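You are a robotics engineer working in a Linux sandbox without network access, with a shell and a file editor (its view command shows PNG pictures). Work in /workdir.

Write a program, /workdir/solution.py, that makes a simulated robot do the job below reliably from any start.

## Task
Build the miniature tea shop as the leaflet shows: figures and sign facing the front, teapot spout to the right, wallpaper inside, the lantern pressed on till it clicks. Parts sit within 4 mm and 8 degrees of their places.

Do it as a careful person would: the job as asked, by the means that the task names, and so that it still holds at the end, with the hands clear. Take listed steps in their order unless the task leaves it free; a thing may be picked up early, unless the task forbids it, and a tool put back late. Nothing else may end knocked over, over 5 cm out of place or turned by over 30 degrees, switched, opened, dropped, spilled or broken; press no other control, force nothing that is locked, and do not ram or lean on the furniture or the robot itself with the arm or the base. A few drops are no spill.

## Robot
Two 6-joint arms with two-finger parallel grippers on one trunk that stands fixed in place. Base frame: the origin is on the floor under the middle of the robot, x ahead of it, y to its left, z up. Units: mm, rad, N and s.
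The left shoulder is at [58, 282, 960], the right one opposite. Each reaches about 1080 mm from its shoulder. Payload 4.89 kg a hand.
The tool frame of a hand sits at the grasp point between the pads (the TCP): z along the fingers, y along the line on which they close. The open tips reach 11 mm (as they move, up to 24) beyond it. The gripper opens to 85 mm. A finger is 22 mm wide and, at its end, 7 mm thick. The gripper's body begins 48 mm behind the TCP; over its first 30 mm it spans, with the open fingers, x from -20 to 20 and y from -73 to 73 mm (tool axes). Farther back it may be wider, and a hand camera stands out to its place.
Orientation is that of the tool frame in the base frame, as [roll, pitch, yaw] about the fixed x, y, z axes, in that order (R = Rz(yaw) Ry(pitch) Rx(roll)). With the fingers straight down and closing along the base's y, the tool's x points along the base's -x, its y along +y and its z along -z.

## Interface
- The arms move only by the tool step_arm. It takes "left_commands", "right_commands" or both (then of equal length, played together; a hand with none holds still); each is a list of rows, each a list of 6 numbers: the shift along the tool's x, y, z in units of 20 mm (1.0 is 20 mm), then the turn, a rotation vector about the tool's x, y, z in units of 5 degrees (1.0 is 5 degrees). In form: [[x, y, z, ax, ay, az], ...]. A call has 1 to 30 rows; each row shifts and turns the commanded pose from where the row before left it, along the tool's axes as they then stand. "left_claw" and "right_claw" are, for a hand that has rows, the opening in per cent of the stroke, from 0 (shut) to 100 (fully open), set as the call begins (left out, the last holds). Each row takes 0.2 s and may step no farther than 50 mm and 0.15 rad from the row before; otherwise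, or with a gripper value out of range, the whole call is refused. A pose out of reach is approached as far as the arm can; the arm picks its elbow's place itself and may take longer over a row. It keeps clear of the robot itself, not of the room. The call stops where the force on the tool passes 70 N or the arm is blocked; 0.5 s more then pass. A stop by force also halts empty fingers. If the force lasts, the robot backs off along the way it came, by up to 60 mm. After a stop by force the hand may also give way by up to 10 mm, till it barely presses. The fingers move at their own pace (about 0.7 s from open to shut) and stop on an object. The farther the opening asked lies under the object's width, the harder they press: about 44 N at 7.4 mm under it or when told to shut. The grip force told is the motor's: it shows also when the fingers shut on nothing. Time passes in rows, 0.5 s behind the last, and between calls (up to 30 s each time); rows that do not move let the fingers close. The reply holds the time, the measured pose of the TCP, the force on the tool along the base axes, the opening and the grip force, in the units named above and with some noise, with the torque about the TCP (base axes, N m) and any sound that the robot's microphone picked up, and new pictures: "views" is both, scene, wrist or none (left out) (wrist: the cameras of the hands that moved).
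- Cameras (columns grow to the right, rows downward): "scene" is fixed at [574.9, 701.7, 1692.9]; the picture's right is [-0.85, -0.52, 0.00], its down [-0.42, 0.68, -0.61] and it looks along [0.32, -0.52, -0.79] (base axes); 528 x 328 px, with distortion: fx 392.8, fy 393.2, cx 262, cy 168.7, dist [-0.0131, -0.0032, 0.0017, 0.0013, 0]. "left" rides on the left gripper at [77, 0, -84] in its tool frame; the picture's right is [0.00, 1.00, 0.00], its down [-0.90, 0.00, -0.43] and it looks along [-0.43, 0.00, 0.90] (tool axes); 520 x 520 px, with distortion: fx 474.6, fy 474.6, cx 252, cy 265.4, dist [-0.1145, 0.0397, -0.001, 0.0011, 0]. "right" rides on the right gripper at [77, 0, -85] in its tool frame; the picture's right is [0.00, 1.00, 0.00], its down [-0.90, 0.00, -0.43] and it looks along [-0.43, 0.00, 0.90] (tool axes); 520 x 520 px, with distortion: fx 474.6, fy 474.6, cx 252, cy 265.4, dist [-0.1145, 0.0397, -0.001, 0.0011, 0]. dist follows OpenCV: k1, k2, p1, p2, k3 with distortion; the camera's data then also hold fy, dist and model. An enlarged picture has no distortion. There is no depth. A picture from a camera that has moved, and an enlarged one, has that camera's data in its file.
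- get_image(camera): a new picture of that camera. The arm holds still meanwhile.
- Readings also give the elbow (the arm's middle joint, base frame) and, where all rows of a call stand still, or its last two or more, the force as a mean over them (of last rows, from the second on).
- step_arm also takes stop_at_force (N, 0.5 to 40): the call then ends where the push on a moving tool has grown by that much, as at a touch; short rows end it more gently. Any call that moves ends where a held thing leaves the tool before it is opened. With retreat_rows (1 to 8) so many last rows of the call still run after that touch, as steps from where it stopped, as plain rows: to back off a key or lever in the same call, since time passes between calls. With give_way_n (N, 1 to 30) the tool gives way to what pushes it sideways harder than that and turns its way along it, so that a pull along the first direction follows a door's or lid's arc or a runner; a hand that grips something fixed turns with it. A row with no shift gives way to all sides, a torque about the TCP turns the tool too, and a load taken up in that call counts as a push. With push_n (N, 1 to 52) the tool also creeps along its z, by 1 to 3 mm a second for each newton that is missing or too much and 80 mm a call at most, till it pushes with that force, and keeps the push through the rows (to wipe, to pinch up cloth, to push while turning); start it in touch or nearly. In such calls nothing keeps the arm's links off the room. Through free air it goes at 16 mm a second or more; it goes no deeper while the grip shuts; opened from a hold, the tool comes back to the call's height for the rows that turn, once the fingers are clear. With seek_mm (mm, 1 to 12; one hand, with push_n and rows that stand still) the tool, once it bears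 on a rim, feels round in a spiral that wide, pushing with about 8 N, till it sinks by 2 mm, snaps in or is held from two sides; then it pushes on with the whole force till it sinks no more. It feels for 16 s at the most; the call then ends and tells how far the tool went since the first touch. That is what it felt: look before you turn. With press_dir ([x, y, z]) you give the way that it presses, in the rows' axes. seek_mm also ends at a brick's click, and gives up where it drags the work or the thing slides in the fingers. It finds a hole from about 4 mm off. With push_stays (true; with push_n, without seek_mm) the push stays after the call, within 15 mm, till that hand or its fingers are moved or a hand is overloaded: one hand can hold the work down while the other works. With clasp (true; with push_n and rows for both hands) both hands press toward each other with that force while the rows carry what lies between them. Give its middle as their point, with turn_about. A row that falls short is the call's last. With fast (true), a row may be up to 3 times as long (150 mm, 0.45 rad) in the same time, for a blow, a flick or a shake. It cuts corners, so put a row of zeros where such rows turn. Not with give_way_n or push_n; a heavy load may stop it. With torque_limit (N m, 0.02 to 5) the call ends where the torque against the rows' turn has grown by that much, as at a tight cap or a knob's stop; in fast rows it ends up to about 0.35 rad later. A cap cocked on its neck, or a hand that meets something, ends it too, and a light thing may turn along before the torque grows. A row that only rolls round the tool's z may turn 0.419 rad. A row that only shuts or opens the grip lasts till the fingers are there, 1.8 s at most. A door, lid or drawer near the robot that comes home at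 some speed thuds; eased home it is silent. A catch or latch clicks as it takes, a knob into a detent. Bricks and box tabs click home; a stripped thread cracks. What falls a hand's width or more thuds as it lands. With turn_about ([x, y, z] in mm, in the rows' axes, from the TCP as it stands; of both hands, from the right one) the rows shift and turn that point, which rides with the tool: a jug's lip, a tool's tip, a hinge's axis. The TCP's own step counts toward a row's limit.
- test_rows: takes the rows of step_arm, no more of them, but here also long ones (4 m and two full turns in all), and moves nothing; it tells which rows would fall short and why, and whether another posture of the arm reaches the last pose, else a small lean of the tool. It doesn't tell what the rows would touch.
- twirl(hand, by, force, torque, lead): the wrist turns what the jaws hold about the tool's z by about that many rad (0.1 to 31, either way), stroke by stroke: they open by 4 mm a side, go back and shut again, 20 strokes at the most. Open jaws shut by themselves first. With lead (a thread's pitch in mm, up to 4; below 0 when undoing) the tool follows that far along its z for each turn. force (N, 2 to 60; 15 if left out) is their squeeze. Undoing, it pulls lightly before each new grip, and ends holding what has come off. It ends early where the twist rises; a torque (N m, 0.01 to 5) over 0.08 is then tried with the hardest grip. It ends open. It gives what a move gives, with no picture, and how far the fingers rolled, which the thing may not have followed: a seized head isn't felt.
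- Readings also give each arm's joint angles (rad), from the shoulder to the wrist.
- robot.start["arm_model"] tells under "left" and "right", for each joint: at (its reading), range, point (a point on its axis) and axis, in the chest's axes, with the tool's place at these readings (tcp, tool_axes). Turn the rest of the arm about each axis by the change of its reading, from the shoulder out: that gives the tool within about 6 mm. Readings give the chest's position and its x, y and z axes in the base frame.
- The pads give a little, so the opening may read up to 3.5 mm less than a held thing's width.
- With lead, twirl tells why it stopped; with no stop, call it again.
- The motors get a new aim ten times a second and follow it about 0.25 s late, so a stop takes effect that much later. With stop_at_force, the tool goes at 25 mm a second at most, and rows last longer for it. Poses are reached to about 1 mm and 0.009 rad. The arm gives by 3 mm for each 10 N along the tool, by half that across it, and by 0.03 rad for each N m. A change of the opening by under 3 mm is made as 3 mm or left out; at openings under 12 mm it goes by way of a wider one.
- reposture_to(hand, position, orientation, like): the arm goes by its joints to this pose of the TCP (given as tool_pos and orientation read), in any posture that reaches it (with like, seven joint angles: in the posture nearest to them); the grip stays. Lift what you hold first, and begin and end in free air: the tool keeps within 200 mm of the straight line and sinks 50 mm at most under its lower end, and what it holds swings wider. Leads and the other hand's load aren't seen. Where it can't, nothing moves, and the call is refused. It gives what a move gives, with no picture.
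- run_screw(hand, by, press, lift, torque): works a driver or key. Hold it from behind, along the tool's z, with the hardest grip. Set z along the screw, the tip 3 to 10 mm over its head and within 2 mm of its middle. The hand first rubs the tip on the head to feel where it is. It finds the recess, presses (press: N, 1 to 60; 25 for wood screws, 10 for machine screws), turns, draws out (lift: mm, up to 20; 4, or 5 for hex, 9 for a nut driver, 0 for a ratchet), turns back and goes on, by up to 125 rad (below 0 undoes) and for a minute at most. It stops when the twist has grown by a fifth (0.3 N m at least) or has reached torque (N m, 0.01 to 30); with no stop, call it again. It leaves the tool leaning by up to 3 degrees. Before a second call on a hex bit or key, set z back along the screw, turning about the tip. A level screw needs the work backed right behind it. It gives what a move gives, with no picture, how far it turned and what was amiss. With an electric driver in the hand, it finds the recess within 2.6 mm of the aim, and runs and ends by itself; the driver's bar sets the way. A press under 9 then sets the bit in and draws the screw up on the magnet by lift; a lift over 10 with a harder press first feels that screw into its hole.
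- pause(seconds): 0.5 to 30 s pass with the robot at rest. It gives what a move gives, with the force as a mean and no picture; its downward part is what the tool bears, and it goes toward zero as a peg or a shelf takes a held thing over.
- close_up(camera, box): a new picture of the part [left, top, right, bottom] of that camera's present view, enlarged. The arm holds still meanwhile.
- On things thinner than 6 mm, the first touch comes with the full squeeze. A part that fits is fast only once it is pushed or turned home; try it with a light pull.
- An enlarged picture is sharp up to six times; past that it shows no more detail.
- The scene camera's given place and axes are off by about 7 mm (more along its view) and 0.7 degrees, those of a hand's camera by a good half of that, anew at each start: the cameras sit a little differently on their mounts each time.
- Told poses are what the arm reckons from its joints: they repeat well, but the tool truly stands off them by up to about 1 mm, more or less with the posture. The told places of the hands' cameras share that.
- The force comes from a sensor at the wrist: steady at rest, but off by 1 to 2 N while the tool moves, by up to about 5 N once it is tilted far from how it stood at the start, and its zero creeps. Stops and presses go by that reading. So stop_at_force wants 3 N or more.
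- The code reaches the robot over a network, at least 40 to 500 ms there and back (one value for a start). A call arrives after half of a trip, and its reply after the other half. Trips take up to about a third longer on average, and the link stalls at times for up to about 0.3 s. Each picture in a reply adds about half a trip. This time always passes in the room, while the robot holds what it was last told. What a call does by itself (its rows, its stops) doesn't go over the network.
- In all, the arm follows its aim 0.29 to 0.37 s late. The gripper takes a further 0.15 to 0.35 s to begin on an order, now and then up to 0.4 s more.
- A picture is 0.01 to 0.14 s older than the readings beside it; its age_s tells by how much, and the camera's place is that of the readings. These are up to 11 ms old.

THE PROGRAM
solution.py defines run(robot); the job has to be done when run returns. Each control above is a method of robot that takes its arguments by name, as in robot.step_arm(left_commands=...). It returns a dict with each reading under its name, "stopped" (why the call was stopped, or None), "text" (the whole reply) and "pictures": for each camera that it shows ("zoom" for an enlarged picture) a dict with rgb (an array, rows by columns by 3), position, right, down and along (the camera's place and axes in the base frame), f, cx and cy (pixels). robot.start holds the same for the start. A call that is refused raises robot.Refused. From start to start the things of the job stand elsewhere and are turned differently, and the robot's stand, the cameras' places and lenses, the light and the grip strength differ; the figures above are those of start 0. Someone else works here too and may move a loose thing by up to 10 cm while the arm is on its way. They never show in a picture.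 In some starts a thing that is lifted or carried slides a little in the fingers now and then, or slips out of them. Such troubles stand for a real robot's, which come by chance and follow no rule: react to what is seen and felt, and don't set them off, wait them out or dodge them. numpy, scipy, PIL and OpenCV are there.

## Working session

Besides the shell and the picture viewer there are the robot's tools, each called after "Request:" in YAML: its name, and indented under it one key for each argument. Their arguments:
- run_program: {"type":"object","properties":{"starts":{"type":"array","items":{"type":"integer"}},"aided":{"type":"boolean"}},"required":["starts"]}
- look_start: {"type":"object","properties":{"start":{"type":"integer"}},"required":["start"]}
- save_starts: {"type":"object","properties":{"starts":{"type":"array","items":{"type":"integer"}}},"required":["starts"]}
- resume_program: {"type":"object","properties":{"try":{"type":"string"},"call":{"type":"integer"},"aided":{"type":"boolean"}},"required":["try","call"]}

Start 0 reads:
time_s: 0.0
left_tool_pos: [567.4, 277.9, 1032.0]
left_orientation: [-3.141, 0.002, -3.141]
left_force: [0.0, 0.0, 0.0]
left_wrist_torque: [0.0, 0.0, 0.0]
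left_opening: 85.3
left_gripper_force: 0.1
left_joint angles: [0.016, 0.077, 0.0, 1.777, 1.855, 1.571, 0.016]
left_elbow: [93.0, 411.8, 1383.9]
right_tool_pos: [541.8, -141.7, 1030.3]
right_orientation: [-3.141, 0.0, -3.14]
right_force: [0.0, 0.0, 0.0]
right_wrist_torque: [0.0, 0.0, 0.0]
right_opening: 85.3
right_gripper_force: 0.0
right_joint angles: [0.279, 0.148, 0.0, 1.7, 1.848, 1.569, 0.279]
right_elbow: [119.0, -396.1, 1380.1]
chest position: [0.1, -0.0, 959.9]
chest axes: [[1.0, 0.0, 0.0], [0.0, 1.0, 0.0], [0.0, 0.0, 1.0]]
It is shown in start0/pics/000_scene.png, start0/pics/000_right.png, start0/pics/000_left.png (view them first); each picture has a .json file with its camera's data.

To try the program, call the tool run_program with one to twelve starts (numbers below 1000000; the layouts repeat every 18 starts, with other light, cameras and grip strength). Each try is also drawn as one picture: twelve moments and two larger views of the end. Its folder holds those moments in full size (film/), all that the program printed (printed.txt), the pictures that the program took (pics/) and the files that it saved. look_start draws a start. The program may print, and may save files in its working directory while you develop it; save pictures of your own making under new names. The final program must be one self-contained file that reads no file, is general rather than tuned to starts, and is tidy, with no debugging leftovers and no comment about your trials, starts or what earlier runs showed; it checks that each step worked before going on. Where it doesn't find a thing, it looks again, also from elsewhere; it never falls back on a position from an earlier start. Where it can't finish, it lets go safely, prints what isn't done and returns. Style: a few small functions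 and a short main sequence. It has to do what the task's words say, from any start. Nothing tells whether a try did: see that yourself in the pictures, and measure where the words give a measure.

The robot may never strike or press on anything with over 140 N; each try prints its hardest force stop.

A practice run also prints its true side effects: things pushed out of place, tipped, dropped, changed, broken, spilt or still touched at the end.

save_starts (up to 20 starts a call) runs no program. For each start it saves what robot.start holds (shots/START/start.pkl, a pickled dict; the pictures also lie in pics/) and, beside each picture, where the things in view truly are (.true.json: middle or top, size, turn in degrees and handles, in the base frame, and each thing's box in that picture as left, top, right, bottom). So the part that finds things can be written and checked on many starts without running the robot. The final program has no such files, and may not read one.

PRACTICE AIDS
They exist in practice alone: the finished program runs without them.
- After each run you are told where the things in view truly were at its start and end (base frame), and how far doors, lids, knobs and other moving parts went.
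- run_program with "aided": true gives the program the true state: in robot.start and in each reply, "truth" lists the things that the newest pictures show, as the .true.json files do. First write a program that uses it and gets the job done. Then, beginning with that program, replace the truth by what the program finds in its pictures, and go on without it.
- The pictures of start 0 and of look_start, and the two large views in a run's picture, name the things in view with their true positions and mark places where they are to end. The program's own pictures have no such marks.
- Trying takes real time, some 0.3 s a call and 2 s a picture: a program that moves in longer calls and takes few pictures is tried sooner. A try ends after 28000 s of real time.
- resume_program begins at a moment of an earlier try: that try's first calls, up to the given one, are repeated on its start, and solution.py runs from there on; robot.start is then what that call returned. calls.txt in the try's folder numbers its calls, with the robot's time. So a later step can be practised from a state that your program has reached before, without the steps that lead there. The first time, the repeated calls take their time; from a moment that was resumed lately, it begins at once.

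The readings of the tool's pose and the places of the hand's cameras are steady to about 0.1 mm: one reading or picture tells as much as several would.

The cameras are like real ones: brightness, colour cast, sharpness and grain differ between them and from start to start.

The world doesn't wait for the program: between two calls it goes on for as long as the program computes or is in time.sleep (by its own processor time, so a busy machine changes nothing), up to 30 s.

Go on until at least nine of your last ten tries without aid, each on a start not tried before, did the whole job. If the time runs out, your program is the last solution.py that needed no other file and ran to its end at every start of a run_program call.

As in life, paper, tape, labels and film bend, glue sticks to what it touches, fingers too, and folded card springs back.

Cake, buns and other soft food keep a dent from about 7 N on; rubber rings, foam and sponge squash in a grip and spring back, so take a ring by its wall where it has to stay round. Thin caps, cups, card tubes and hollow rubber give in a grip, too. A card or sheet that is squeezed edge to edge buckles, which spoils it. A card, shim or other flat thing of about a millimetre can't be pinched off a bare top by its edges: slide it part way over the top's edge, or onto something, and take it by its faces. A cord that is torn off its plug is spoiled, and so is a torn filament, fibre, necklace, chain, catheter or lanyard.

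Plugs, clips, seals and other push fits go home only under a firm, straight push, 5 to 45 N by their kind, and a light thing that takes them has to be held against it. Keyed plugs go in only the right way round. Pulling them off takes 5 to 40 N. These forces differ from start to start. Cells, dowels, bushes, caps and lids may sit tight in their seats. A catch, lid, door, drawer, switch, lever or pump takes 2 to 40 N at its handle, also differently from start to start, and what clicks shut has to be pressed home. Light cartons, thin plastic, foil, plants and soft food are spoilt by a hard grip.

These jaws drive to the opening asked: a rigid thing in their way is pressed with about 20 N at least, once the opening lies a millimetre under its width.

```bash
cd /workdir; ls -laR . | head -50; cat start0/pics/*.json
```

```text
.:
total 16
drwxr-xr-x  4 agent agent 4096 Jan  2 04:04 .
drwxr-xr-x 22 root  root  4096 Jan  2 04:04 ..
drwxr-xr-x  2 agent agent 4096 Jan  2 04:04 pics
drwxr-xr-x  3 agent agent 4096 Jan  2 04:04 start0

./pics:
total 8
drwxr-xr-x 2 agent agent 4096 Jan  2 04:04 .
drwxr-xr-x 4 agent agent 4096 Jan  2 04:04 ..

./start0:
total 12
drwxr-xr-x 3 agent agent 4096 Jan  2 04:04 .
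drwxr-xr-x 4 agent agent 4096 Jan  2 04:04 ..
drwxr-xr-x 2 agent agent 4096 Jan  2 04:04 pics

./start0/pics:
total 972
drwxr-xr-x 2 agent agent   4096 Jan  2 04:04 .
drwxr-xr-x 3 agent agent   4096 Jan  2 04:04 ..
-rw-r--r-- 1 agent agent    272 Jan  1  1970 000_left.json
-rw-r--r-- 1 agent agent 297230 Jan  1  1970 000_left.png
-rw-r--r-- 1 agent agent    273 Jan  1  1970 000_right.json
-rw-r--r-- 1 agent agent 375017 Jan  1  1970 000_right.png
-rw-r--r-- 1 agent agent    275 Jan  1  1970 000_scene.json
-rw-r--r-- 1 agent agent 297282 Jan  1  1970 000_scene.png
{"position": [491.4, 278.3, 1115.4], "right": [0.0001, 1.0, -0.0016], "down": [0.9025, 0.0007, 0.4307], "along": [0.4307, -0.0015, -0.9025], "f": 474.6, "cx": 252.0, "cy": 265.4, "fy": 474.6, "dist": [-0.1145, 0.0397, -0.001, 0.0011, 0], "model": "radial", "age_s": 0.041}{"position": [464.9, -140.5, 1113.3], "right": [-0.0013, 1.0, -0.0001], "down": [0.9035, 0.0012, 0.4285], "along": [0.4285, 0.0005, -0.9035], "f": 474.6, "cx": 252.0, "cy": 265.4, "fy": 474.6, "dist": [-0.1145, 0.0397, -0.001, 0.0011, 0], "model": "radial", "age_s": 0.043}{"position": [574.9, 701.7, 1692.9], "right": [-0.8512, -0.5248, 0.0], "down": [-0.4163, 0.6752, -0.609], "along": [0.3196, -0.5184, -0.7932], "f": 392.8, "cx": 262.0, "cy": 168.7, "fy": 393.2, "dist": [-0.0131, -0.0032, 0.0017, 0.0013, 0], "model": "radial", "age_s": 0.093}
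```

View /workdir/start0/pics/000_scene.png

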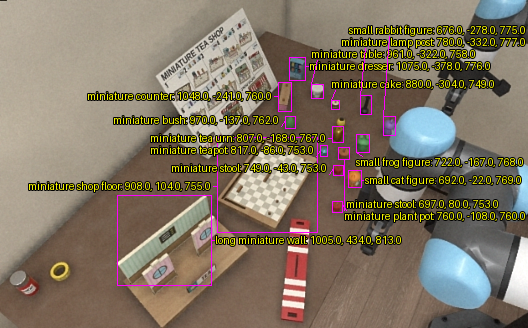

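View /workdir/start0/pics/000_right.png

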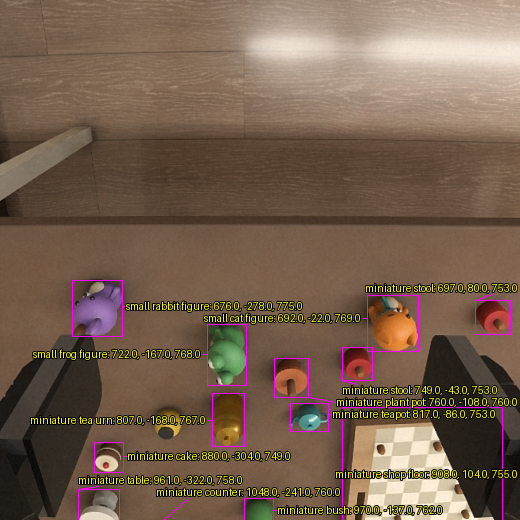

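View /workdir/start0/pics/000_left.png

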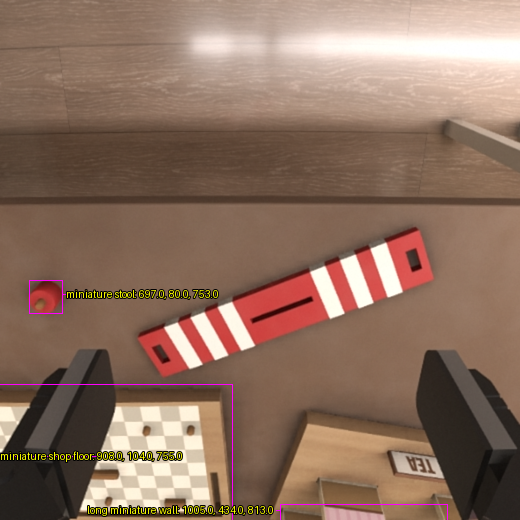

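Request:
save_starts:
  starts: [0,1,2,3,4,5,6,7,8,9,10,11,12,13,14,15,16,17]

```text
shots/0: start.pkl, pics/000_scene.true.json, pics/000_right.true.json, pics/000_left.true.json
shots/1: start.pkl, pics/000_scene.true.json, pics/000_right.true.json, pics/000_left.true.json
shots/2: start.pkl, pics/000_scene.true.json, pics/000_right.true.json, pics/000_left.true.json
shots/3: start.pkl, pics/000_scene.true.json, pics/000_right.true.json, pics/000_left.true.json
shots/4: start.pkl, pics/000_scene.true.json, pics/000_right.true.json, pics/000_left.true.json
shots/5: start.pkl, pics/000_scene.true.json, pics/000_right.true.json, pics/000_left.true.json
shots/6: start.pkl, pics/000_scene.true.json, pics/000_right.true.json, pics/000_left.true.json
shots/7: start.pkl, pics/000_scene.true.json, pics/000_right.true.json, pics/000_left.true.json
shots/8: start.pkl, pics/000_scene.true.json, pics/000_right.true.json, pics/000_left.true.json
shots/9: start.pkl, pics/000_scene.true.json, pics/000_right.true.json, pics/000_left.true.json
shots/10: start.pkl, pics/000_scene.true.json, pics/000_right.true.json, pics/000_left.true.json
shots/11: start.pkl, pics/000_scene.true.json, pics/000_right.true.json, pics/000_left.true.json
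shots/12: start.pkl, pics/000_scene.true.json, pics/000_right.true.json, pics/000_left.true.json
shots/13: start.pkl, pics/000_scene.true.json, pics/000_right.true.json, pics/000_left.true.json
shots/14: start.pkl, pics/000_scene.true.json, pics/000_right.true.json, pics/000_left.true.json
shots/15: start.pkl, pics/000_scene.true.json, pics/000_right.true.json, pics/000_left.true.json
shots/16: start.pkl, pics/000_scene.true.json, pics/000_right.true.json, pics/000_left.true.json
shots/17: start.pkl, pics/000_scene.true.json, pics/000_right.true.json, pics/000_left.true.json
```

```bash
cd /workdir; ls -R shots | head -30; nproc; free -g; python3 -c "import cv2, scipy, numpy; print(cv2.__version__, scipy.__version__, numpy.__version__)"; python3 --version; pip list 2>/dev/null
```

```text
shots:
0
1
10
11
12
13
14
15
16
17
2
3
4
5
6
7
8
9

shots/0:
pics
start.pkl

shots/0/pics:
000_left.json
000_left.png
000_left.true.json
000_right.json
000_right.png
2
               total        used        free      shared  buff/cache   available
Mem:               3           0           3           0           0           3
Swap:              0           0           0
4.12.0 1.16.1 2.3.5
Python 3.13.15
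```

```bash
cd /workdir; cat shots/0/pics/000_scene.true.json; echo; cat shots/0/pics/000_left.true.json; echo; python3 -c "
import pickle
d=pickle.load(open('shots/0/start.pkl','rb'))
for k,v in d.items():
    if k=='pictures':
        for c,p in v.items(): print(c,{a:(b.shape if hasattr(b,'shape') else b) for a,b in p.items()})
    else: print(k,':',v)
"
```

```text
{"time_s": 0.0, "things": [{"name": "miniature shop floor", "centre": [908.0, 104.0, 755.0], "size": [280.0, 190.0, 31.0], "yaw": -88.0, "tilt": 0, "foot_top_z": [740.0, 771.0], "box": [217, 137, 317, 232]}, {"name": "miniature dresser", "centre": [1075.0, -378.0, 776.0], "size": [52.0, 24.0, 73.0], "yaw": -174.0, "tilt": 0, "foot_top_z": [740.0, 813.0], "box": [289, 57, 305, 80]}, {"name": "miniature counter", "centre": [1048.0, -241.0, 760.0], "size": [116.0, 32.0, 40.0], "yaw": 111.0, "tilt": 0, "foot_top_z": [740.0, 780.0], "box": [278, 82, 291, 111]}, {"name": "miniature tea urn", "centre": [807.0, -168.0, 767.0], "size": [30.0, 30.0, 54.0], "yaw": 126.0, "tilt": 0, "foot_top_z": [740.0, 794.0], "box": [332, 126, 343, 142]}, {"name": "miniature teapot", "centre": [817.0, -86.0, 753.0], "size": [41.0, 24.0, 26.0], "yaw": -88.0, "tilt": 0, "foot_top_z": [740.0, 766.0], "box": [320, 145, 327, 156]}, {"name": "miniature cake", "centre": [880.0, -304.0, 749.0], "size": [26.0, 26.0, 18.0], "yaw": 0.0, "tilt": 0, "foot_top_z": [740.0, 758.0], "box": [331, 100, 339, 109]}, {"name": "miniature table", "centre": [961.0, -322.0, 758.0], "size": [44.0, 43.0, 36.0], "yaw": 159.0, "tilt": 0, "foot_top_z": [740.0, 776.0], "box": [311, 84, 323, 98]}, {"name": "miniature stool", "centre": [697.0, 80.0, 753.0], "size": [26.0, 26.0, 27.0], "yaw": 8.0, "tilt": 0, "foot_top_z": [740.0, 767.0], "box": [332, 201, 342, 212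]}, {"name": "miniature stool", "centre": [749.0, -43.0, 753.0], "size": [26.0, 26.0, 27.0], "yaw": 151.0, "tilt": 0, "foot_top_z": [740.0, 767.0], "box": [333, 165, 343, 175]}, {"name": "miniature plant pot", "centre": [760.0, -108.0, 760.0], "size": [32.0, 32.0, 41.0], "yaw": -93.0, "tilt": 0, "foot_top_z": [740.0, 781.0], "box": [338, 147, 349, 159]}, {"name": "miniature bush", "centre": [970.0, -137.0, 762.0], "size": [34.0, 34.0, 44.0], "yaw": -139.0, "tilt": 0, "foot_top_z": [740.0, 784.0], "box": [285, 116, 295, 128]}, {"name": "miniature lamp post", "centre": [780.0, -332.0, 777.0], "size": [28.0, 28.0, 75.0], "yaw": -126.0, "tilt": 0, "foot_top_z": [740.0, 815.0], "box": [360, 95, 371, 114]}, {"name": "small cat figure", "centre": [692.0, -22.0, 769.0], "size": [36.0, 36.0, 59.0], "yaw": -93.0, "tilt": 0, "foot_top_z": [740.0, 799.0], "box": [348, 170, 361, 187]}, {"name": "small frog figure", "centre": [722.0, -167.0, 768.0], "size": [36.0, 36.0, 56.0], "yaw": 19.0, "tilt": 0, "foot_top_z": [740.0, 796.0], "box": [356, 134, 369, 152]}, {"name": "small rabbit figure", "centre": [676.0, -278.0, 775.0], "size": [36.0, 36.0, 70.0], "yaw": -70.0, "tilt": 0, "foot_top_z": [740.0, 810.0], "box": [383, 116, 395, 135]}, {"name": "long miniature wall", "centre": [1005.0, 434.0, 813.0], "size": [260.0, 8.0, 126.0], "yaw": -103.0, "tilt": 0, "foot_top_z": [750.0, 876.0], "box": [117, 195, 211, 285]}]}
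{"time_s": 0.0, "things": [{"name": "miniature shop floor", "centre": [908.0, 104.0, 755.0], "size": [280.0, 190.0, 31.0], "yaw": -88.0, "tilt": 0, "foot_top_z": [740.0, 771.0], "box": [-23, 384, 232, 524]}, {"name": "miniature dresser", "centre": [1075.0, -378.0, 776.0], "size": [52.0, 24.0, 73.0], "yaw": -174.0, "tilt": 0, "foot_top_z": [740.0, 813.0]}, {"name": "miniature counter", "centre": [1048.0, -241.0, 760.0], "size": [116.0, 32.0, 40.0], "yaw": 111.0, "tilt": 0, "foot_top_z": [740.0, 780.0]}, {"name": "miniature tea urn", "centre": [807.0, -168.0, 767.0], "size": [30.0, 30.0, 54.0], "yaw": 126.0, "tilt": 0, "foot_top_z": [740.0, 794.0]}, {"name": "miniature teapot", "centre": [817.0, -86.0, 753.0], "size": [41.0, 24.0, 26.0], "yaw": -88.0, "tilt": 0, "foot_top_z": [740.0, 766.0]}, {"name": "miniature cake", "centre": [880.0, -304.0, 749.0], "size": [26.0, 26.0, 18.0], "yaw": 0.0, "tilt": 0, "foot_top_z": [740.0, 758.0]}, {"name": "miniature table", "centre": [961.0, -322.0, 758.0], "size": [44.0, 43.0, 36.0], "yaw": 159.0, "tilt": 0, "foot_top_z": [740.0, 776.0]}, {"name": "miniature stool", "centre": [697.0, 80.0, 753.0], "size": [26.0, 26.0, 27.0], "yaw": 8.0, "tilt": 0, "foot_top_z": [740.0, 767.0], "box": [29, 280, 62, 313]}, {"name": "miniature stool", "centre": [749.0, -43.0, 753.0], "size": [26.0, 26.0, 27.0], "yaw": 151.0, "tilt": 0, "foot_top_z": [740.0, 767.0]}, {"name": "miniature plant pot", "centre": [760.0, -108.0, 760.0], "size": [32.0, 32.0, 41.0], "yaw": -93.0, "tilt": 0, "foot_top_z": [740.0, 781.0]}, {"name": "miniature bush", "centre": [970.0, -137.0, 762.0], "size": [34.0, 34.0, 44.0], "yaw": -139.0, "tilt": 0, "foot_top_z": [740.0, 784.0]}, {"name": "miniature lamp post", "centre": [780.0, -332.0, 777.0], "size": [28.0, 28.0, 75.0], "yaw":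 -126.0, "tilt": 0, "foot_top_z": [740.0, 815.0]}, {"name": "small cat figure", "centre": [692.0, -22.0, 769.0], "size": [36.0, 36.0, 59.0], "yaw": -93.0, "tilt": 0, "foot_top_z": [740.0, 799.0]}, {"name": "small frog figure", "centre": [722.0, -167.0, 768.0], "size": [36.0, 36.0, 56.0], "yaw": 19.0, "tilt": 0, "foot_top_z": [740.0, 796.0]}, {"name": "small rabbit figure", "centre": [676.0, -278.0, 775.0], "size": [36.0, 36.0, 70.0], "yaw": -70.0, "tilt": 0, "foot_top_z": [740.0, 810.0]}, {"name": "long miniature wall", "centre": [1005.0, 434.0, 813.0], "size": [260.0, 8.0, 126.0], "yaw": -103.0, "tilt": 0, "foot_top_z": [750.0, 876.0], "box": [280, 504, 447, 542]}]}
stopped : None
text : time_s: 0.0
left_tool_pos: [567.4, 277.9, 1032.0]
left_orientation: [-3.141, 0.002, -3.141]
left_force: [0.0, 0.0, 0.0]
left_wrist_torque: [0.0, 0.0, 0.0]
left_opening: 85.3
left_gripper_force: 0.1
left_joint angles: [0.016, 0.077, 0.0, 1.777, 1.855, 1.571, 0.016]
left_elbow: [93.0, 411.8, 1383.9]
right_tool_pos: [541.8, -141.7, 1030.3]
right_orientation: [-3.141, 0.0, -3.14]
right_force: [0.0, 0.0, 0.0]
right_wrist_torque: [0.0, 0.0, 0.0]
right_opening: 85.3
right_gripper_force: 0.0
right_joint angles: [0.279, 0.148, 0.0, 1.7, 1.848, 1.569, 0.279]
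right_elbow: [119.0, -396.1, 1380.1]
chest position: [0.1, -0.0, 959.9]
chest axes: [[1.0, 0.0, 0.0], [0.0, 1.0, 0.0], [0.0, 0.0, 1.0]]
time_s : 0.0
left_tool_pos : [567.4, 277.9, 1032.0]
left_orientation : [-3.141, 0.002, -3.141]
left_force : [0.0, 0.0, 0.0]
left_wrist_torque : [0.0, 0.0, 0.0]
left_opening : 85.3
left_gripper_force : 0.1
left_joint angles : [0.016, 0.077, 0.0, 1.777, 1.855, 1.571, 0.016]
left_elbow : [93.0, 411.8, 1383.9]
right_tool_pos : [541.8, -141.7, 1030.3]
right_orientation : [-3.141, 0.0, -3.14]
right_force : [0.0, 0.0, 0.0]
right_wrist_torque : [0.0, 0.0, 0.0]
right_opening : 85.3
right_gripper_force : 0.0
right_joint angles : [0.279, 0.148, 0.0, 1.7, 1.848, 1.569, 0.279]
right_elbow : [119.0, -396.1, 1380.1]
chest position : [0.1, -0.0, 959.9]
chest axes : [[1.0, 0.0, 0.0], [0.0, 1.0, 0.0], [0.0, 0.0, 1.0]]
scene {'position': (3,), 'right': (3,), 'down': (3,), 'along': (3,), 'f': 392.8, 'cx': 262.0, 'cy': 168.7, 'fy': 393.2, 'dist': (5,), 'model': 'radial', 'age_s': 0.093, 'rgb': (328, 528, 3)}
right {'position': (3,), 'right': (3,), 'down': (3,), 'along': (3,), 'f': 474.6, 'cx': 252.0, 'cy': 265.4, 'fy': 474.6, 'dist': (5,), 'model': 'radial', 'age_s': 0.043, 'rgb': (520, 520, 3)}
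left {'position': (3,), 'right': (3,), 'down': (3,), 'along': (3,), 'f': 474.6, 'cx': 252.0, 'cy': 265.4, 'fy': 474.6, 'dist': (5,), 'model': 'radial', 'age_s': 0.041, 'rgb': (520, 520, 3)}
arm_model : {'left': {'at': [0.01571, 0.07749, 0.0, 1.77692, 1.85581, 1.57027, 0.01588], 'range': [[-2.96706, 2.96706], [-1.65806, 1.95477], [0.0, 0.0], [0.03491, 2.86234], [-1.15192, 4.76475], [-2.96706, 2.96706], [-3.05433, 3.05433]], 'point': [[60.0, 420.0, 0.0], [57.8, 282.0, 0.0], [57.8, 282.0, 0.0], [92.8, 412.5, 423.7], [469.1, 406.6, 314.0], [467.1, 279.6, 314.0], [567.2, 278.0, 214.2]], 'axis': [[0.0, 0.0, -1.0], [0.0157, 0.9999, 0.0], [0.0, 0.0, 0.0], [0.0157, 0.9999, 0.0], [-0.0157, -0.9999, 0.0], [0.9999, -0.0157, 0.0013], [-0.0013, 0.0006, 1.0]], 'slides': [False, False, False, False, False, False, False], 'tcp': [567.4, 277.9, 72.1], 'tool_axes': [[-1.0, -0.0001, -0.0013], [-0.0001, 1.0, -0.0006], [0.0013, -0.0006, -1.0]]}, 'right': {'at': [0.28013, 0.14923, 0.0, 1.70047, 1.849, 1.56975, 0.27838], 'range': [[-2.96706, 2.96706], [-1.65806, 1.95477], [0.0, 0.0], [0.03491, 2.86234], [-1.15192, 4.76475], [-2.96706, 2.96706], [-3.05433, 3.05433]], 'point': [[60.0, -420.0, 0.0], [21.9, -287.4, 0.0], [21.9, -287.4, 0.0], [118.8, -395.8, 420.3], [481.0, -291.6, 312.4], [445.8, -169.6, 312.4], [541.9, -141.8, 212.3]], 'axis': [[0.0, 0.0, 1.0], [-0.2765, 0.961, 0.0], [0.0, 0.0, 0.0], [-0.2765, 0.961, 0.0], [0.2765, -0.961, 0.0], [-0.961, -0.2765, 0.0005], [-0.0008, 0.0008, -1.0]], 'slides': [False, False, False, False, False, False, False], 'tcp': [541.7, -141.7, 70.3], 'tool_axes': [[-1.0, -0.0017, 0.0008], [-0.0017, 1.0, 0.0008], [-0.0008, 0.0008, -1.0]]}}
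```

```bash
cd /workdir; mkdir -p tmp; python3 -c "
import cv2,numpy as np
for part in range(2):
  ims=[cv2.imread(f'shots/{i}/pics/000_scene.png') for i in range(part*9,part*9+9)]
  print([i.shape for i in ims])
  ims=[cv2.resize(i,(528,328)) for i in ims]
  cv2.imwrite(f'tmp/m{part}.png',np.vstack([np.hstack(ims[r*3:r*3+3]) for r in range(3)]))
"
```

```text
[(328, 528, 3), (328, 528, 3), (328, 528, 3), (328, 528, 3), (328, 528, 3), (328, 528, 3), (328, 528, 3), (328, 528, 3), (328, 528, 3)]
[(328, 528, 3), (328, 528, 3), (328, 528, 3), (328, 528, 3), (328, 528, 3), (328, 528, 3), (328, 528, 3), (328, 528, 3), (328, 528, 3)]
```

View /workdir/tmp/m0.png

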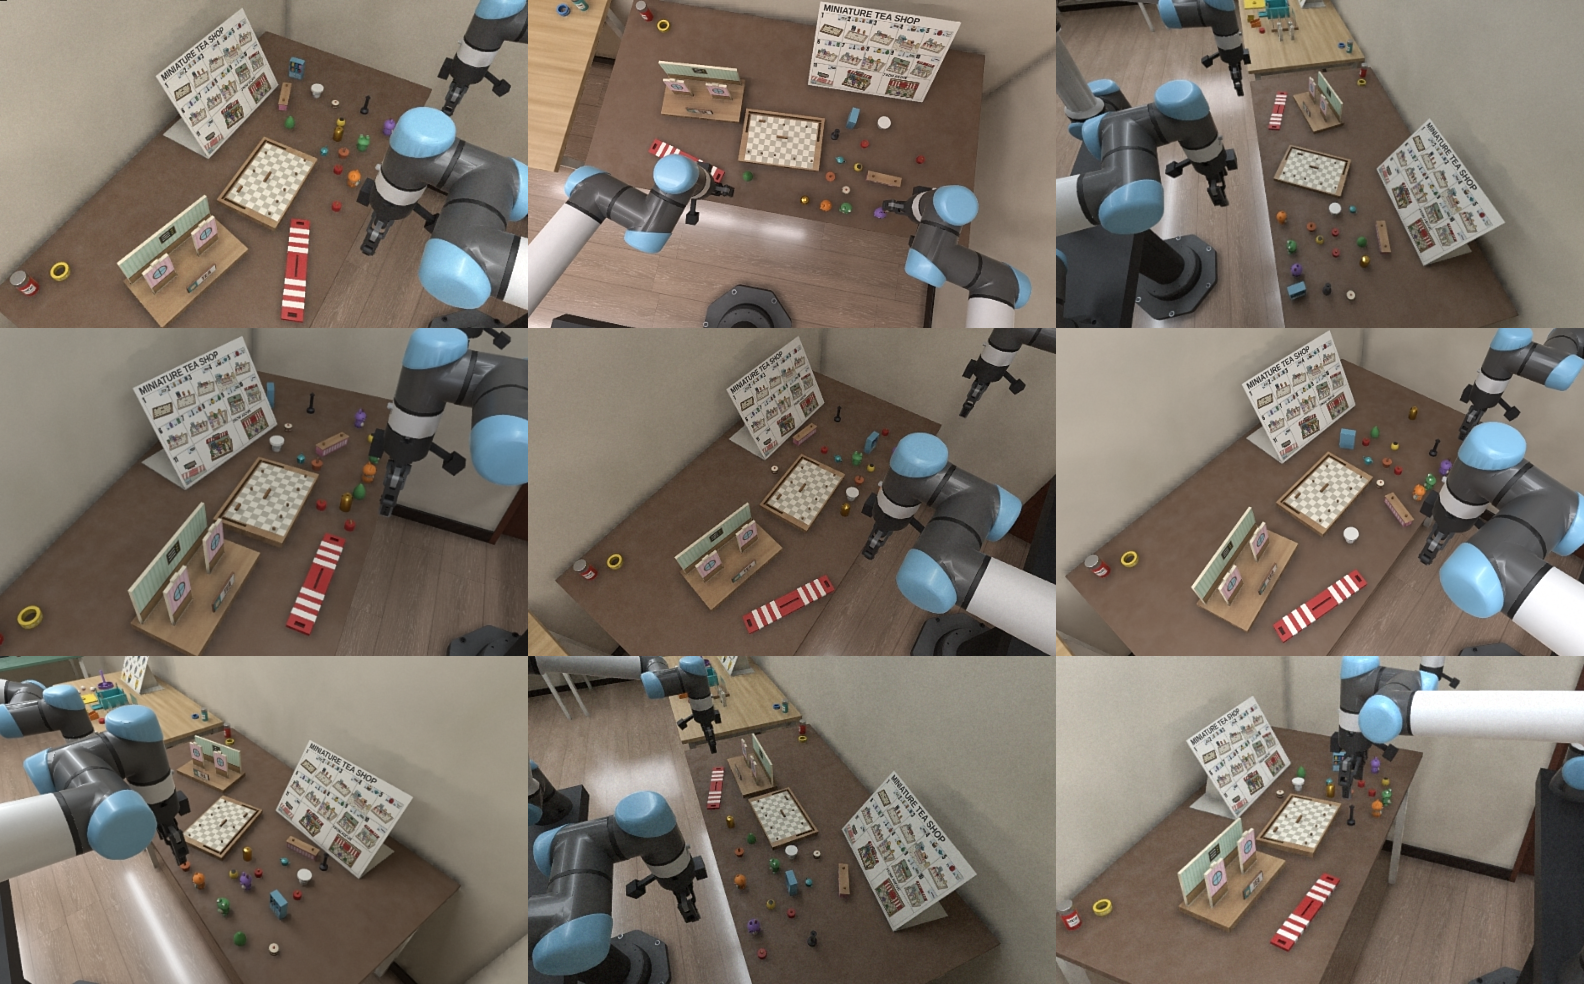

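View /workdir/tmp/m1.png

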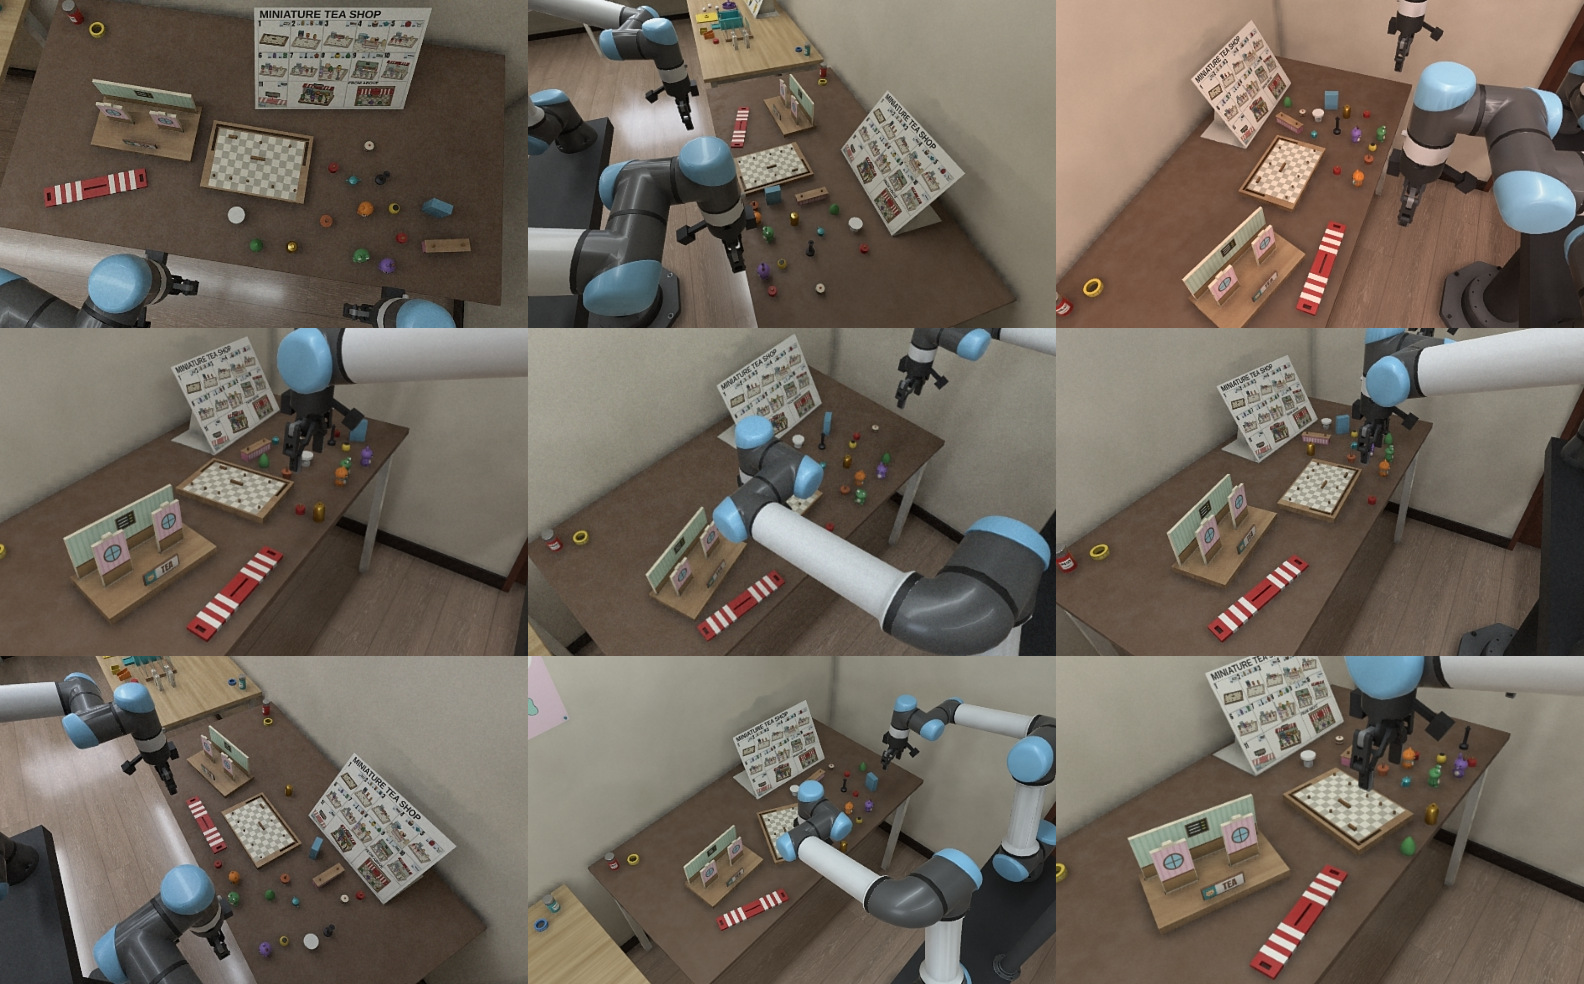

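```bash
cd /workdir; python3 -c "
import json,pickle
for i in range(18):
    d=pickle.load(open(f'shots/{i}/start.pkl','rb'))
    print('START',i,d['left_tool_pos'],d['right_tool_pos'],d['chest position'],d['chest axes'],d['left_orientation'],d['right_orientation'],[round(d['pictures'][c]['f']) for c in ('scene','left','right')], d['pictures']['scene']['position'])
    t=json.load(open(f'shots/{i}/pics/000_scene.true.json'))['things']
    print('   ','; '.join(f\"{x['name'].replace('miniature ','').replace('small ','')} {[int(c) for c in x['centre']]} {int(x['yaw'])}\" for x in t))
"
```

```text
START 0 [567.4, 277.9, 1032.0] [541.8, -141.7, 1030.3] [0.1, -0.0, 959.9] [[1.0, 0.0, 0.0], [0.0, 1.0, 0.0], [0.0, 0.0, 1.0]] [-3.141, 0.002, -3.141] [-3.141, 0.0, -3.14] [393, 475, 475] [ 574.9  701.7 1692.9]
    shop floor [908, 104, 755] -88; dresser [1075, -378, 776] -174; counter [1048, -241, 760] 111; tea urn [807, -168, 767] 126; teapot [817, -86, 753] -88; cake [880, -304, 749] 0; table [961, -322, 758] 159; stool [697, 80, 753] 8; stool [749, -43, 753] 151; plant pot [760, -108, 760] -93; bush [970, -137, 762] -139; lamp post [780, -332, 777] -126; cat figure [692, -22, 769] -93; frog figure [722, -167, 768] 19; rabbit figure [676, -278, 775] -70; long wall [1005, 434, 813] -103
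START 1 [632.2, 111.8, 990.3] [671.1, -421.6, 983.1] [-0.1, -0.0, 960.0] [[1.0, 0.0, 0.0], [0.0, 1.0, 0.0], [0.0, 0.0, 1.0]] [-3.14, -0.002, -3.14] [-3.141, 0.0, -3.141] [335, 475, 475] [ 577.4 -114.2 1899.4]
    shop floor [864, -40, 755] -87; dresser [978, -270, 776] -6; counter [789, -408, 760] 88; tea urn [669, -155, 767] 8; teapot [830, -254, 753] -104; cake [730, -289, 749] -94; table [985, -381, 758] 101; stool [903, -330, 753] -38; stool [883, -530, 753] -144; plant pot [765, -228, 760] 98; bush [717, 52, 762] 6; lamp post [914, -221, 777] 27; cat figure [664, -228, 769] -72; frog figure [668, -296, 768] -100; rabbit figure [673, -411, 775] -68; long wall [1029, 269, 813] -86
START 2 [593.4, 225.8, 1082.6] [527.1, -190.3, 1085.4] [-0.1, -0.1, 960.0] [[1.0, 0.0, 0.0], [0.0, 1.0, 0.0], [0.0, 0.0, 1.0]] [-3.141, 0.0, -3.142] [-3.142, 0.0, -3.141] [269, 475, 475] [ 666.6 -602.1 1673.1]
    shop floor [820, 47, 755] -30; dresser [664, -407, 776] 6; counter [995, -298, 760] 78; tea urn [903, -366, 767] 113; teapot [926, -166, 753] -65; cake [827, -453, 749] -62; table [857, -157, 758] -60; stool [818, -312, 753] -89; stool [836, -239, 753] -71; plant pot [756, -203, 760] -114; bush [919, -296, 762] 67; lamp post [758, -421, 777] 115; cat figure [658, -149, 769] 58; frog figure [674, -264, 768] -92; rabbit figure [676, -345, 775] -133; long wall [984, 417, 813] -80
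START 3 [598.6, 304.3, 1016.1] [549.7, -107.5, 1068.1] [0.1, 0.0, 960.1] [[1.0, 0.0, 0.0], [0.0, 1.0, 0.0], [0.0, 0.0, 1.0]] [-3.14, 0.0, -3.14] [3.14, -0.002, -3.141] [417, 475, 475] [ 601.5  913.1 1549.8]
    shop floor [897, 149, 755] -91; dresser [1085, -312, 776] -65; counter [808, -151, 760] -119; tea urn [700, 90, 767] -45; teapot [875, -49, 753] -79; cake [968, -187, 749] 153; table [965, -77, 758] 126; stool [671, 155, 753] 160; stool [760, 114, 753] -140; plant pot [821, -37, 760] -5; bush [678, 29, 762] -93; lamp post [936, -327, 777] -9; cat figure [671, -47, 769] -55; frog figure [674, -148, 768] -88; rabbit figure [759, -309, 775] -119; long wall [986, 473, 813] -92
START 4 [565.0, 259.9, 1056.1] [547.4, -271.8, 1083.6] [-0.1, -0.0, 959.9] [[1.0, 0.0, 0.0], [0.0, 1.0, 0.0], [0.0, 0.0, 1.0]] [-3.142, 0.0, 3.142] [3.142, 0.0, -3.142] [329, 475, 475] [ 539.8  649.8 1705.7]
    shop floor [890, 60, 755] -87; dresser [796, -271, 776] -94; counter [1044, -175, 760] -98; tea urn [725, 49, 767] 76; teapot [869, -145, 753] -8; cake [1034, 42, 749] -46; table [739, -20, 758] 124; stool [937, -154, 753] 16; stool [784, -386, 753] -39; plant pot [750, -94, 760] -86; bush [659, -184, 762] -44; lamp post [987, -342, 777] -163; cat figure [651, -88, 769] 3; frog figure [805, -172, 768] 4; rabbit figure [694, -287, 775] -113; long wall [979, 402, 813] -101
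START 5 [530.8, 180.7, 1062.5] [631.6, -267.9, 983.1] [-0.2, 0.0, 960.2] [[1.0, 0.0, 0.0], [0.0, 1.0, 0.0], [0.0, 0.0, 1.0]] [-3.141, 0.0, -3.141] [3.141, 0.0, 3.141] [353, 475, 475] [ 512.5  603.2 1707.8]
    shop floor [919, 31, 755] -90; dresser [988, -189, 776] 27; counter [691, -52, 760] 155; tea urn [876, -477, 767] -15; teapot [884, -171, 753] 8; cake [793, -108, 749] -90; table [754, 122, 758] -38; stool [776, -198, 753] 170; stool [940, -243, 753] 101; plant pot [825, -200, 760] -85; bush [938, -300, 762] -14; lamp post [721, -353, 777] 121; cat figure [671, -144, 769] 164; frog figure [663, -207, 768] 128; rabbit figure [652, -297, 775] -89; long wall [969, 406, 813] -78
START 6 [537.8, 157.9, 993.1] [593.1, -231.1, 1054.1] [0.1, 0.0, 959.9] [[1.0, 0.0, 0.0], [0.0, 1.0, 0.0], [0.0, 0.0, 1.0]] [3.141, 0.0, 3.141] [-3.141, 0.0, -3.142] [300, 475, 475] [ 500.3 -701.6 1526.9]
    shop floor [856, 49, 755] -156; dresser [802, -354, 776] -93; counter [1017, -221, 760] 109; tea urn [846, -133, 767] -97; teapot [932, -228, 753] -74; cake [720, -439, 749] -146; table [936, -319, 758] -78; stool [835, -212, 753] 156; stool [881, -350, 753] 174; plant pot [655, -49, 760] -94; bush [663, -363, 762] -85; lamp post [1025, -319, 777] -37; cat figure [661, -139, 769] -89; frog figure [678, -258, 768] -75; rabbit figure [776, -228, 775] -72; long wall [1048, 400, 813] -70
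START 7 [716.8, 325.4, 996.6] [540.6, -302.5, 1017.0] [-0.0, -0.1, 960.0] [[1.0, 0.0, 0.0], [0.0, 1.0, 0.0], [0.0, 0.0, 1.0]] [-3.142, 0.002, -3.141] [-3.142, -0.002, 3.141] [290, 475, 475] [ 623.4 -669.8 1620. ]
    shop floor [907, 91, 755] -88; dresser [820, -223, 776] -95; counter [992, -269, 760] 63; tea urn [705, 128, 767] -78; teapot [882, -231, 753] -90; cake [957, -136, 749] 139; table [872, -99, 758] 30; stool [661, -388, 753] 83; stool [785, -308, 753] -58; plant pot [699, -23, 760] -131; bush [758, 21, 762] 13; lamp post [810, -410, 777] -147; cat figure [668, -150, 769] -70; frog figure [797, -131, 768] -75; rabbit figure [663, -312, 775] -11; long wall [935, 400, 813] -90
START 8 [651.4, 254.4, 1068.5] [594.0, -362.9, 1034.0] [-0.0, -0.0, 959.9] [[1.0, 0.0, 0.0], [0.0, 1.0, 0.0], [0.0, 0.0, 1.0]] [-3.141, 0.0, -3.142] [-3.138, 0.001, -3.14] [444, 475, 475] [ 391.5 1113.7 1612.5]
    shop floor [883, 47, 755] -88; dresser [891, -352, 776] -160; counter [849, -467, 760] -56; tea urn [857, -161, 767] -23; teapot [888, -232, 753] -80; cake [1023, -88, 749] 79; table [984, -161, 758] 86; stool [718, -222, 753] -167; stool [774, -268, 753] -16; plant pot [794, -183, 760] -9; bush [1011, -248, 762] 141; lamp post [734, -27, 777] -98; cat figure [668, -104, 769] -76; frog figure [658, -189, 768] -116; rabbit figure [756, -388, 775] -67; long wall [995, 374, 813] -95
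START 9 [546.3, 124.1, 1030.8] [548.9, -301.2, 990.8] [0.0, -0.1, 959.9] [[1.0, 0.0, 0.0], [0.0, 1.0, 0.0], [0.0, 0.0, 1.0]] [-3.142, 0.0, -3.142] [-3.142, 0.0, -3.141] [444, 475, 475] [ 569.8  -67.6 1930.2]
    shop floor [889, -6, 755] -91; dresser [830, -489, 776] 76; counter [739, -524, 760] -79; tea urn [674, -129, 767] 170; teapot [877, -269, 753] -81; cake [980, -302, 749] -17; table [733, 26, 758] 125; stool [904, -213, 753] 67; stool [743, -411, 753] -160; plant pot [755, -209, 760] -87; bush [666, -38, 762] -20; lamp post [892, -344, 777] -158; cat figure [801, -305, 769] -79; frog figure [680, -306, 768] -79; rabbit figure [665, -374, 775] -80; long wall [1003, 312, 813] -91
START 10 [547.4, 121.1, 1018.4] [610.5, -372.8, 1015.7] [-0.0, 0.1, 960.2] [[1.0, 0.0, 0.0], [0.0, 1.0, 0.0], [0.0, 0.0, 1.0]] [3.14, 0.0, 3.142] [-3.14, 0.001, -3.14] [291, 475, 475] [ 643.1 -685.9 1602.5]
    shop floor [794, 64, 755] -177; dresser [761, -87, 776] 177; counter [895, -119, 760] -179; tea urn [805, -194, 767] 122; teapot [875, -261, 753] -85; cake [805, -432, 749] -82; table [989, -278, 758] 21; stool [983, -358, 753] 173; stool [673, -395, 753] 132; plant pot [689, -95, 760] -121; bush [952, -195, 762] -113; lamp post [819, -313, 777] 89; cat figure [682, -157, 769] -91; frog figure [708, -222, 768] -70; rabbit figure [663, -339, 775] -102; long wall [1024, 376, 813] -86
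START 11 [503.5, 369.9, 1085.0] [631.2, -164.3, 1066.0] [-0.1, -0.0, 960.1] [[1.0, 0.0, 0.0], [0.0, 1.0, 0.0], [0.0, 0.0, 1.0]] [3.141, 0.0, 3.141] [3.141, 0.0, 3.142] [359, 475, 475] [ 512.3  826.5 1659.9]
    shop floor [915, 126, 755] -91; dresser [886, -257, 776] 19; counter [996, -96, 760] 162; tea urn [811, -228, 767] -90; teapot [887, -76, 753] 112; cake [975, -174, 749] -150; table [908, -170, 758] 6; stool [738, -257, 753] -95; stool [749, 60, 753] -87; plant pot [663, -20, 760] -71; bush [1054, -208, 762] -67; lamp post [815, -127, 777] 133; cat figure [670, 84, 769] 127; frog figure [655, -150, 768] -89; rabbit figure [737, -109, 775] -107; long wall [902, 485, 813] -107
START 12 [615.5, 199.9, 1018.5] [720.5, -357.9, 1016.5] [0.0, 0.1, 959.9] [[1.0, 0.0, 0.0], [0.0, 1.0, 0.0], [0.0, 0.0, 1.0]] [-3.142, 0.002, -3.142] [-3.138, 0.005, -3.14] [410, 475, 475] [ 313.5  826.  1422.4]
    shop floor [903, 55, 755] -175; dresser [738, -434, 776] 26; counter [973, -154, 760] -99; tea urn [647, 38, 767] -13; teapot [959, -251, 753] 140; cake [893, -293, 749] -73; table [807, -187, 758] 28; stool [701, 39, 753] 74; stool [810, -420, 753] 68; plant pot [818, -88, 760] -93; bush [911, -106, 762] -111; lamp post [797, -355, 777] -83; cat figure [669, -144, 769] -89; frog figure [681, -200, 768] -90; rabbit figure [650, -291, 775] -79; long wall [948, 400, 813] -99
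START 13 [699.5, 316.1, 1049.2] [678.1, -301.1, 1069.2] [0.0, -0.1, 959.8] [[1.0, 0.0, 0.0], [0.0, 1.0, 0.0], [0.0, 0.0, 1.0]] [-3.142, 0.0, 3.141] [-3.141, 0.0, -3.142] [434, 475, 475] [ 203.6  740.1 1921.9]
    shop floor [857, 111, 755] -85; dresser [980, -302, 776] 123; counter [937, -82, 760] -176; tea urn [805, -209, 767] -108; teapot [864, -141, 753] -94; cake [842, -433, 749] 69; table [1005, -162, 758] -85; stool [670, 49, 753] 25; stool [870, -350, 753] 172; plant pot [730, -103, 760] -115; bush [715, -327, 762] -65; lamp post [933, -219, 777] 1; cat figure [720, -172, 769] -73; frog figure [670, -113, 768] -171; rabbit figure [685, -254, 775] -170; long wall [909, 456, 813] -74
START 14 [628.6, 193.0, 996.4] [650.6, -288.5, 1090.9] [0.1, 0.0, 960.0] [[1.0, 0.0, 0.0], [0.0, 1.0, 0.0], [0.0, 0.0, 1.0]] [-3.141, 0.0, 3.141] [-3.142, 0.0, 3.14] [346, 475, 475] [ 390.6  917.3 1441.6]
    shop floor [818, 94, 755] 96; dresser [933, -306, 776] 46; counter [992, -185, 760] -167; tea urn [965, -90, 767] 106; teapot [835, -213, 753] -113; cake [833, -377, 749] 146; table [1010, -310, 758] -117; stool [649, 76, 753] -119; stool [941, -367, 753] -3; plant pot [805, -114, 760] -99; bush [730, -311, 762] -152; lamp post [762, -384, 777] -10; cat figure [669, -85, 769] -73; frog figure [687, -192, 768] -71; rabbit figure [761, -184, 775] -117; long wall [994, 439, 813] -83
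START 15 [631.9, 282.5, 1040.1] [568.9, -169.4, 1000.3] [-0.0, -0.0, 960.0] [[1.0, 0.0, 0.0], [0.0, 1.0, 0.0], [0.0, 0.0, 1.0]] [3.141, -0.002, -3.14] [3.14, 0.0, 3.141] [295, 475, 475] [ 593.9 -369.6 1720.5]
    shop floor [876, 155, 755] -89; dresser [1000, -32, 776] -148; counter [983, -134, 760] 1; tea urn [1067, 250, 767] 123; teapot [837, -153, 753] -102; cake [983, -226, 749] -135; table [805, -282, 758] -125; stool [1038, -242, 753] -55; stool [672, 100, 753] 92; plant pot [848, -68, 760] -83; bush [775, -91, 762] 67; lamp post [874, -283, 777] 4; cat figure [697, 17, 769] -91; frog figure [664, -45, 768] -65; rabbit figure [674, -233, 775] -86; long wall [933, 522, 813] -78
START 16 [625.2, 192.5, 993.6] [658.9, -355.2, 1004.8] [0.0, 0.1, 960.1] [[1.0, 0.0, 0.0], [0.0, 1.0, 0.0], [0.0, 0.0, 1.0]] [3.141, 0.0, -3.142] [-3.14, 0.0, -3.141] [444, 475, 475] [  37.3  901.6 2226.6]
    shop floor [858, 55, 755] -29; dresser [765, -415, 776] -15; counter [983, -269, 760] -89; tea urn [633, -47, 767] -43; teapot [912, -226, 753] 64; cake [981, -387, 749] 69; table [995, -143, 758] 18; stool [896, -403, 753] -135; stool [786, -328, 753] -78; plant pot [841, -154, 760] -116; bush [867, -486, 762] 17; lamp post [845, -315, 777] 59; cat figure [744, -223, 769] -62; frog figure [681, -141, 768] 111; rabbit figure [688, -292, 775] -79; long wall [959, 371, 813] -87
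START 17 [636.7, 219.6, 1044.0] [584.9, -362.7, 992.7] [-0.1, 0.2, 960.1] [[1.0, 0.0, 0.0], [0.0, 1.0, 0.0], [0.0, 0.0, 1.0]] [-3.14, 0.0, -3.14] [-3.141, -0.002, 3.14] [411, 475, 475] [ 374.6  719.  1410.1]
    shop floor [827, 21, 755] -12; dresser [910, -367, 776] 105; counter [950, -209, 760] -85; tea urn [633, -65, 767] -125; teapot [754, -167, 753] -103; cake [1033, -251, 749] -153; table [1037, -94, 758] 117; stool [646, -369, 753] 169; stool [798, -306, 753] -78; plant pot [833, -176, 760] -108; bush [630, 64, 762] 107; lamp post [701, -449, 777] -35; cat figure [794, -253, 769] -69; frog figure [695, -214, 768] -77; rabbit figure [656, -294, 775] 172; long wall [980, 357, 813] -112
```

Request:
look_start:
  start: 9

```text
time_s: 0.0
left_tool_pos: [546.3, 124.1, 1030.8]
left_orientation: [-3.142, 0.0, -3.142]
left_force: [0.0, 0.0, 0.0]
left_wrist_torque: [0.0, 0.0, 0.0]
left_opening: 85.3
left_gripper_force: 0.0
left_joint angles: [0.309, 0.18, 0.0, 1.663, 1.843, 1.571, 0.309]
left_elbow: [130.0, 390.0, 1378.1]
right_tool_pos: [548.9, -301.2, 990.8]
right_orientation: [-3.142, 0.0, -3.141]
right_force: [0.0, 0.0, 0.0]
right_wrist_torque: [0.0, 0.0, 0.0]
right_opening: 85.3
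right_gripper_force: 0.0
right_joint angles: [-0.031, 0.056, 0.0, 1.913, 1.967, 1.571, -0.031]
right_elbow: [84.0, -414.0, 1383.9]
chest position: [0.0, -0.1, 959.9]
chest axes: [[1.0, 0.0, 0.0], [0.0, 1.0, 0.0], [0.0, 0.0, 1.0]]
pictures: runs/002_start9/pics/000_scene.png, runs/002_start9/pics/000_right.png, runs/002_start9/pics/000_left.png
```

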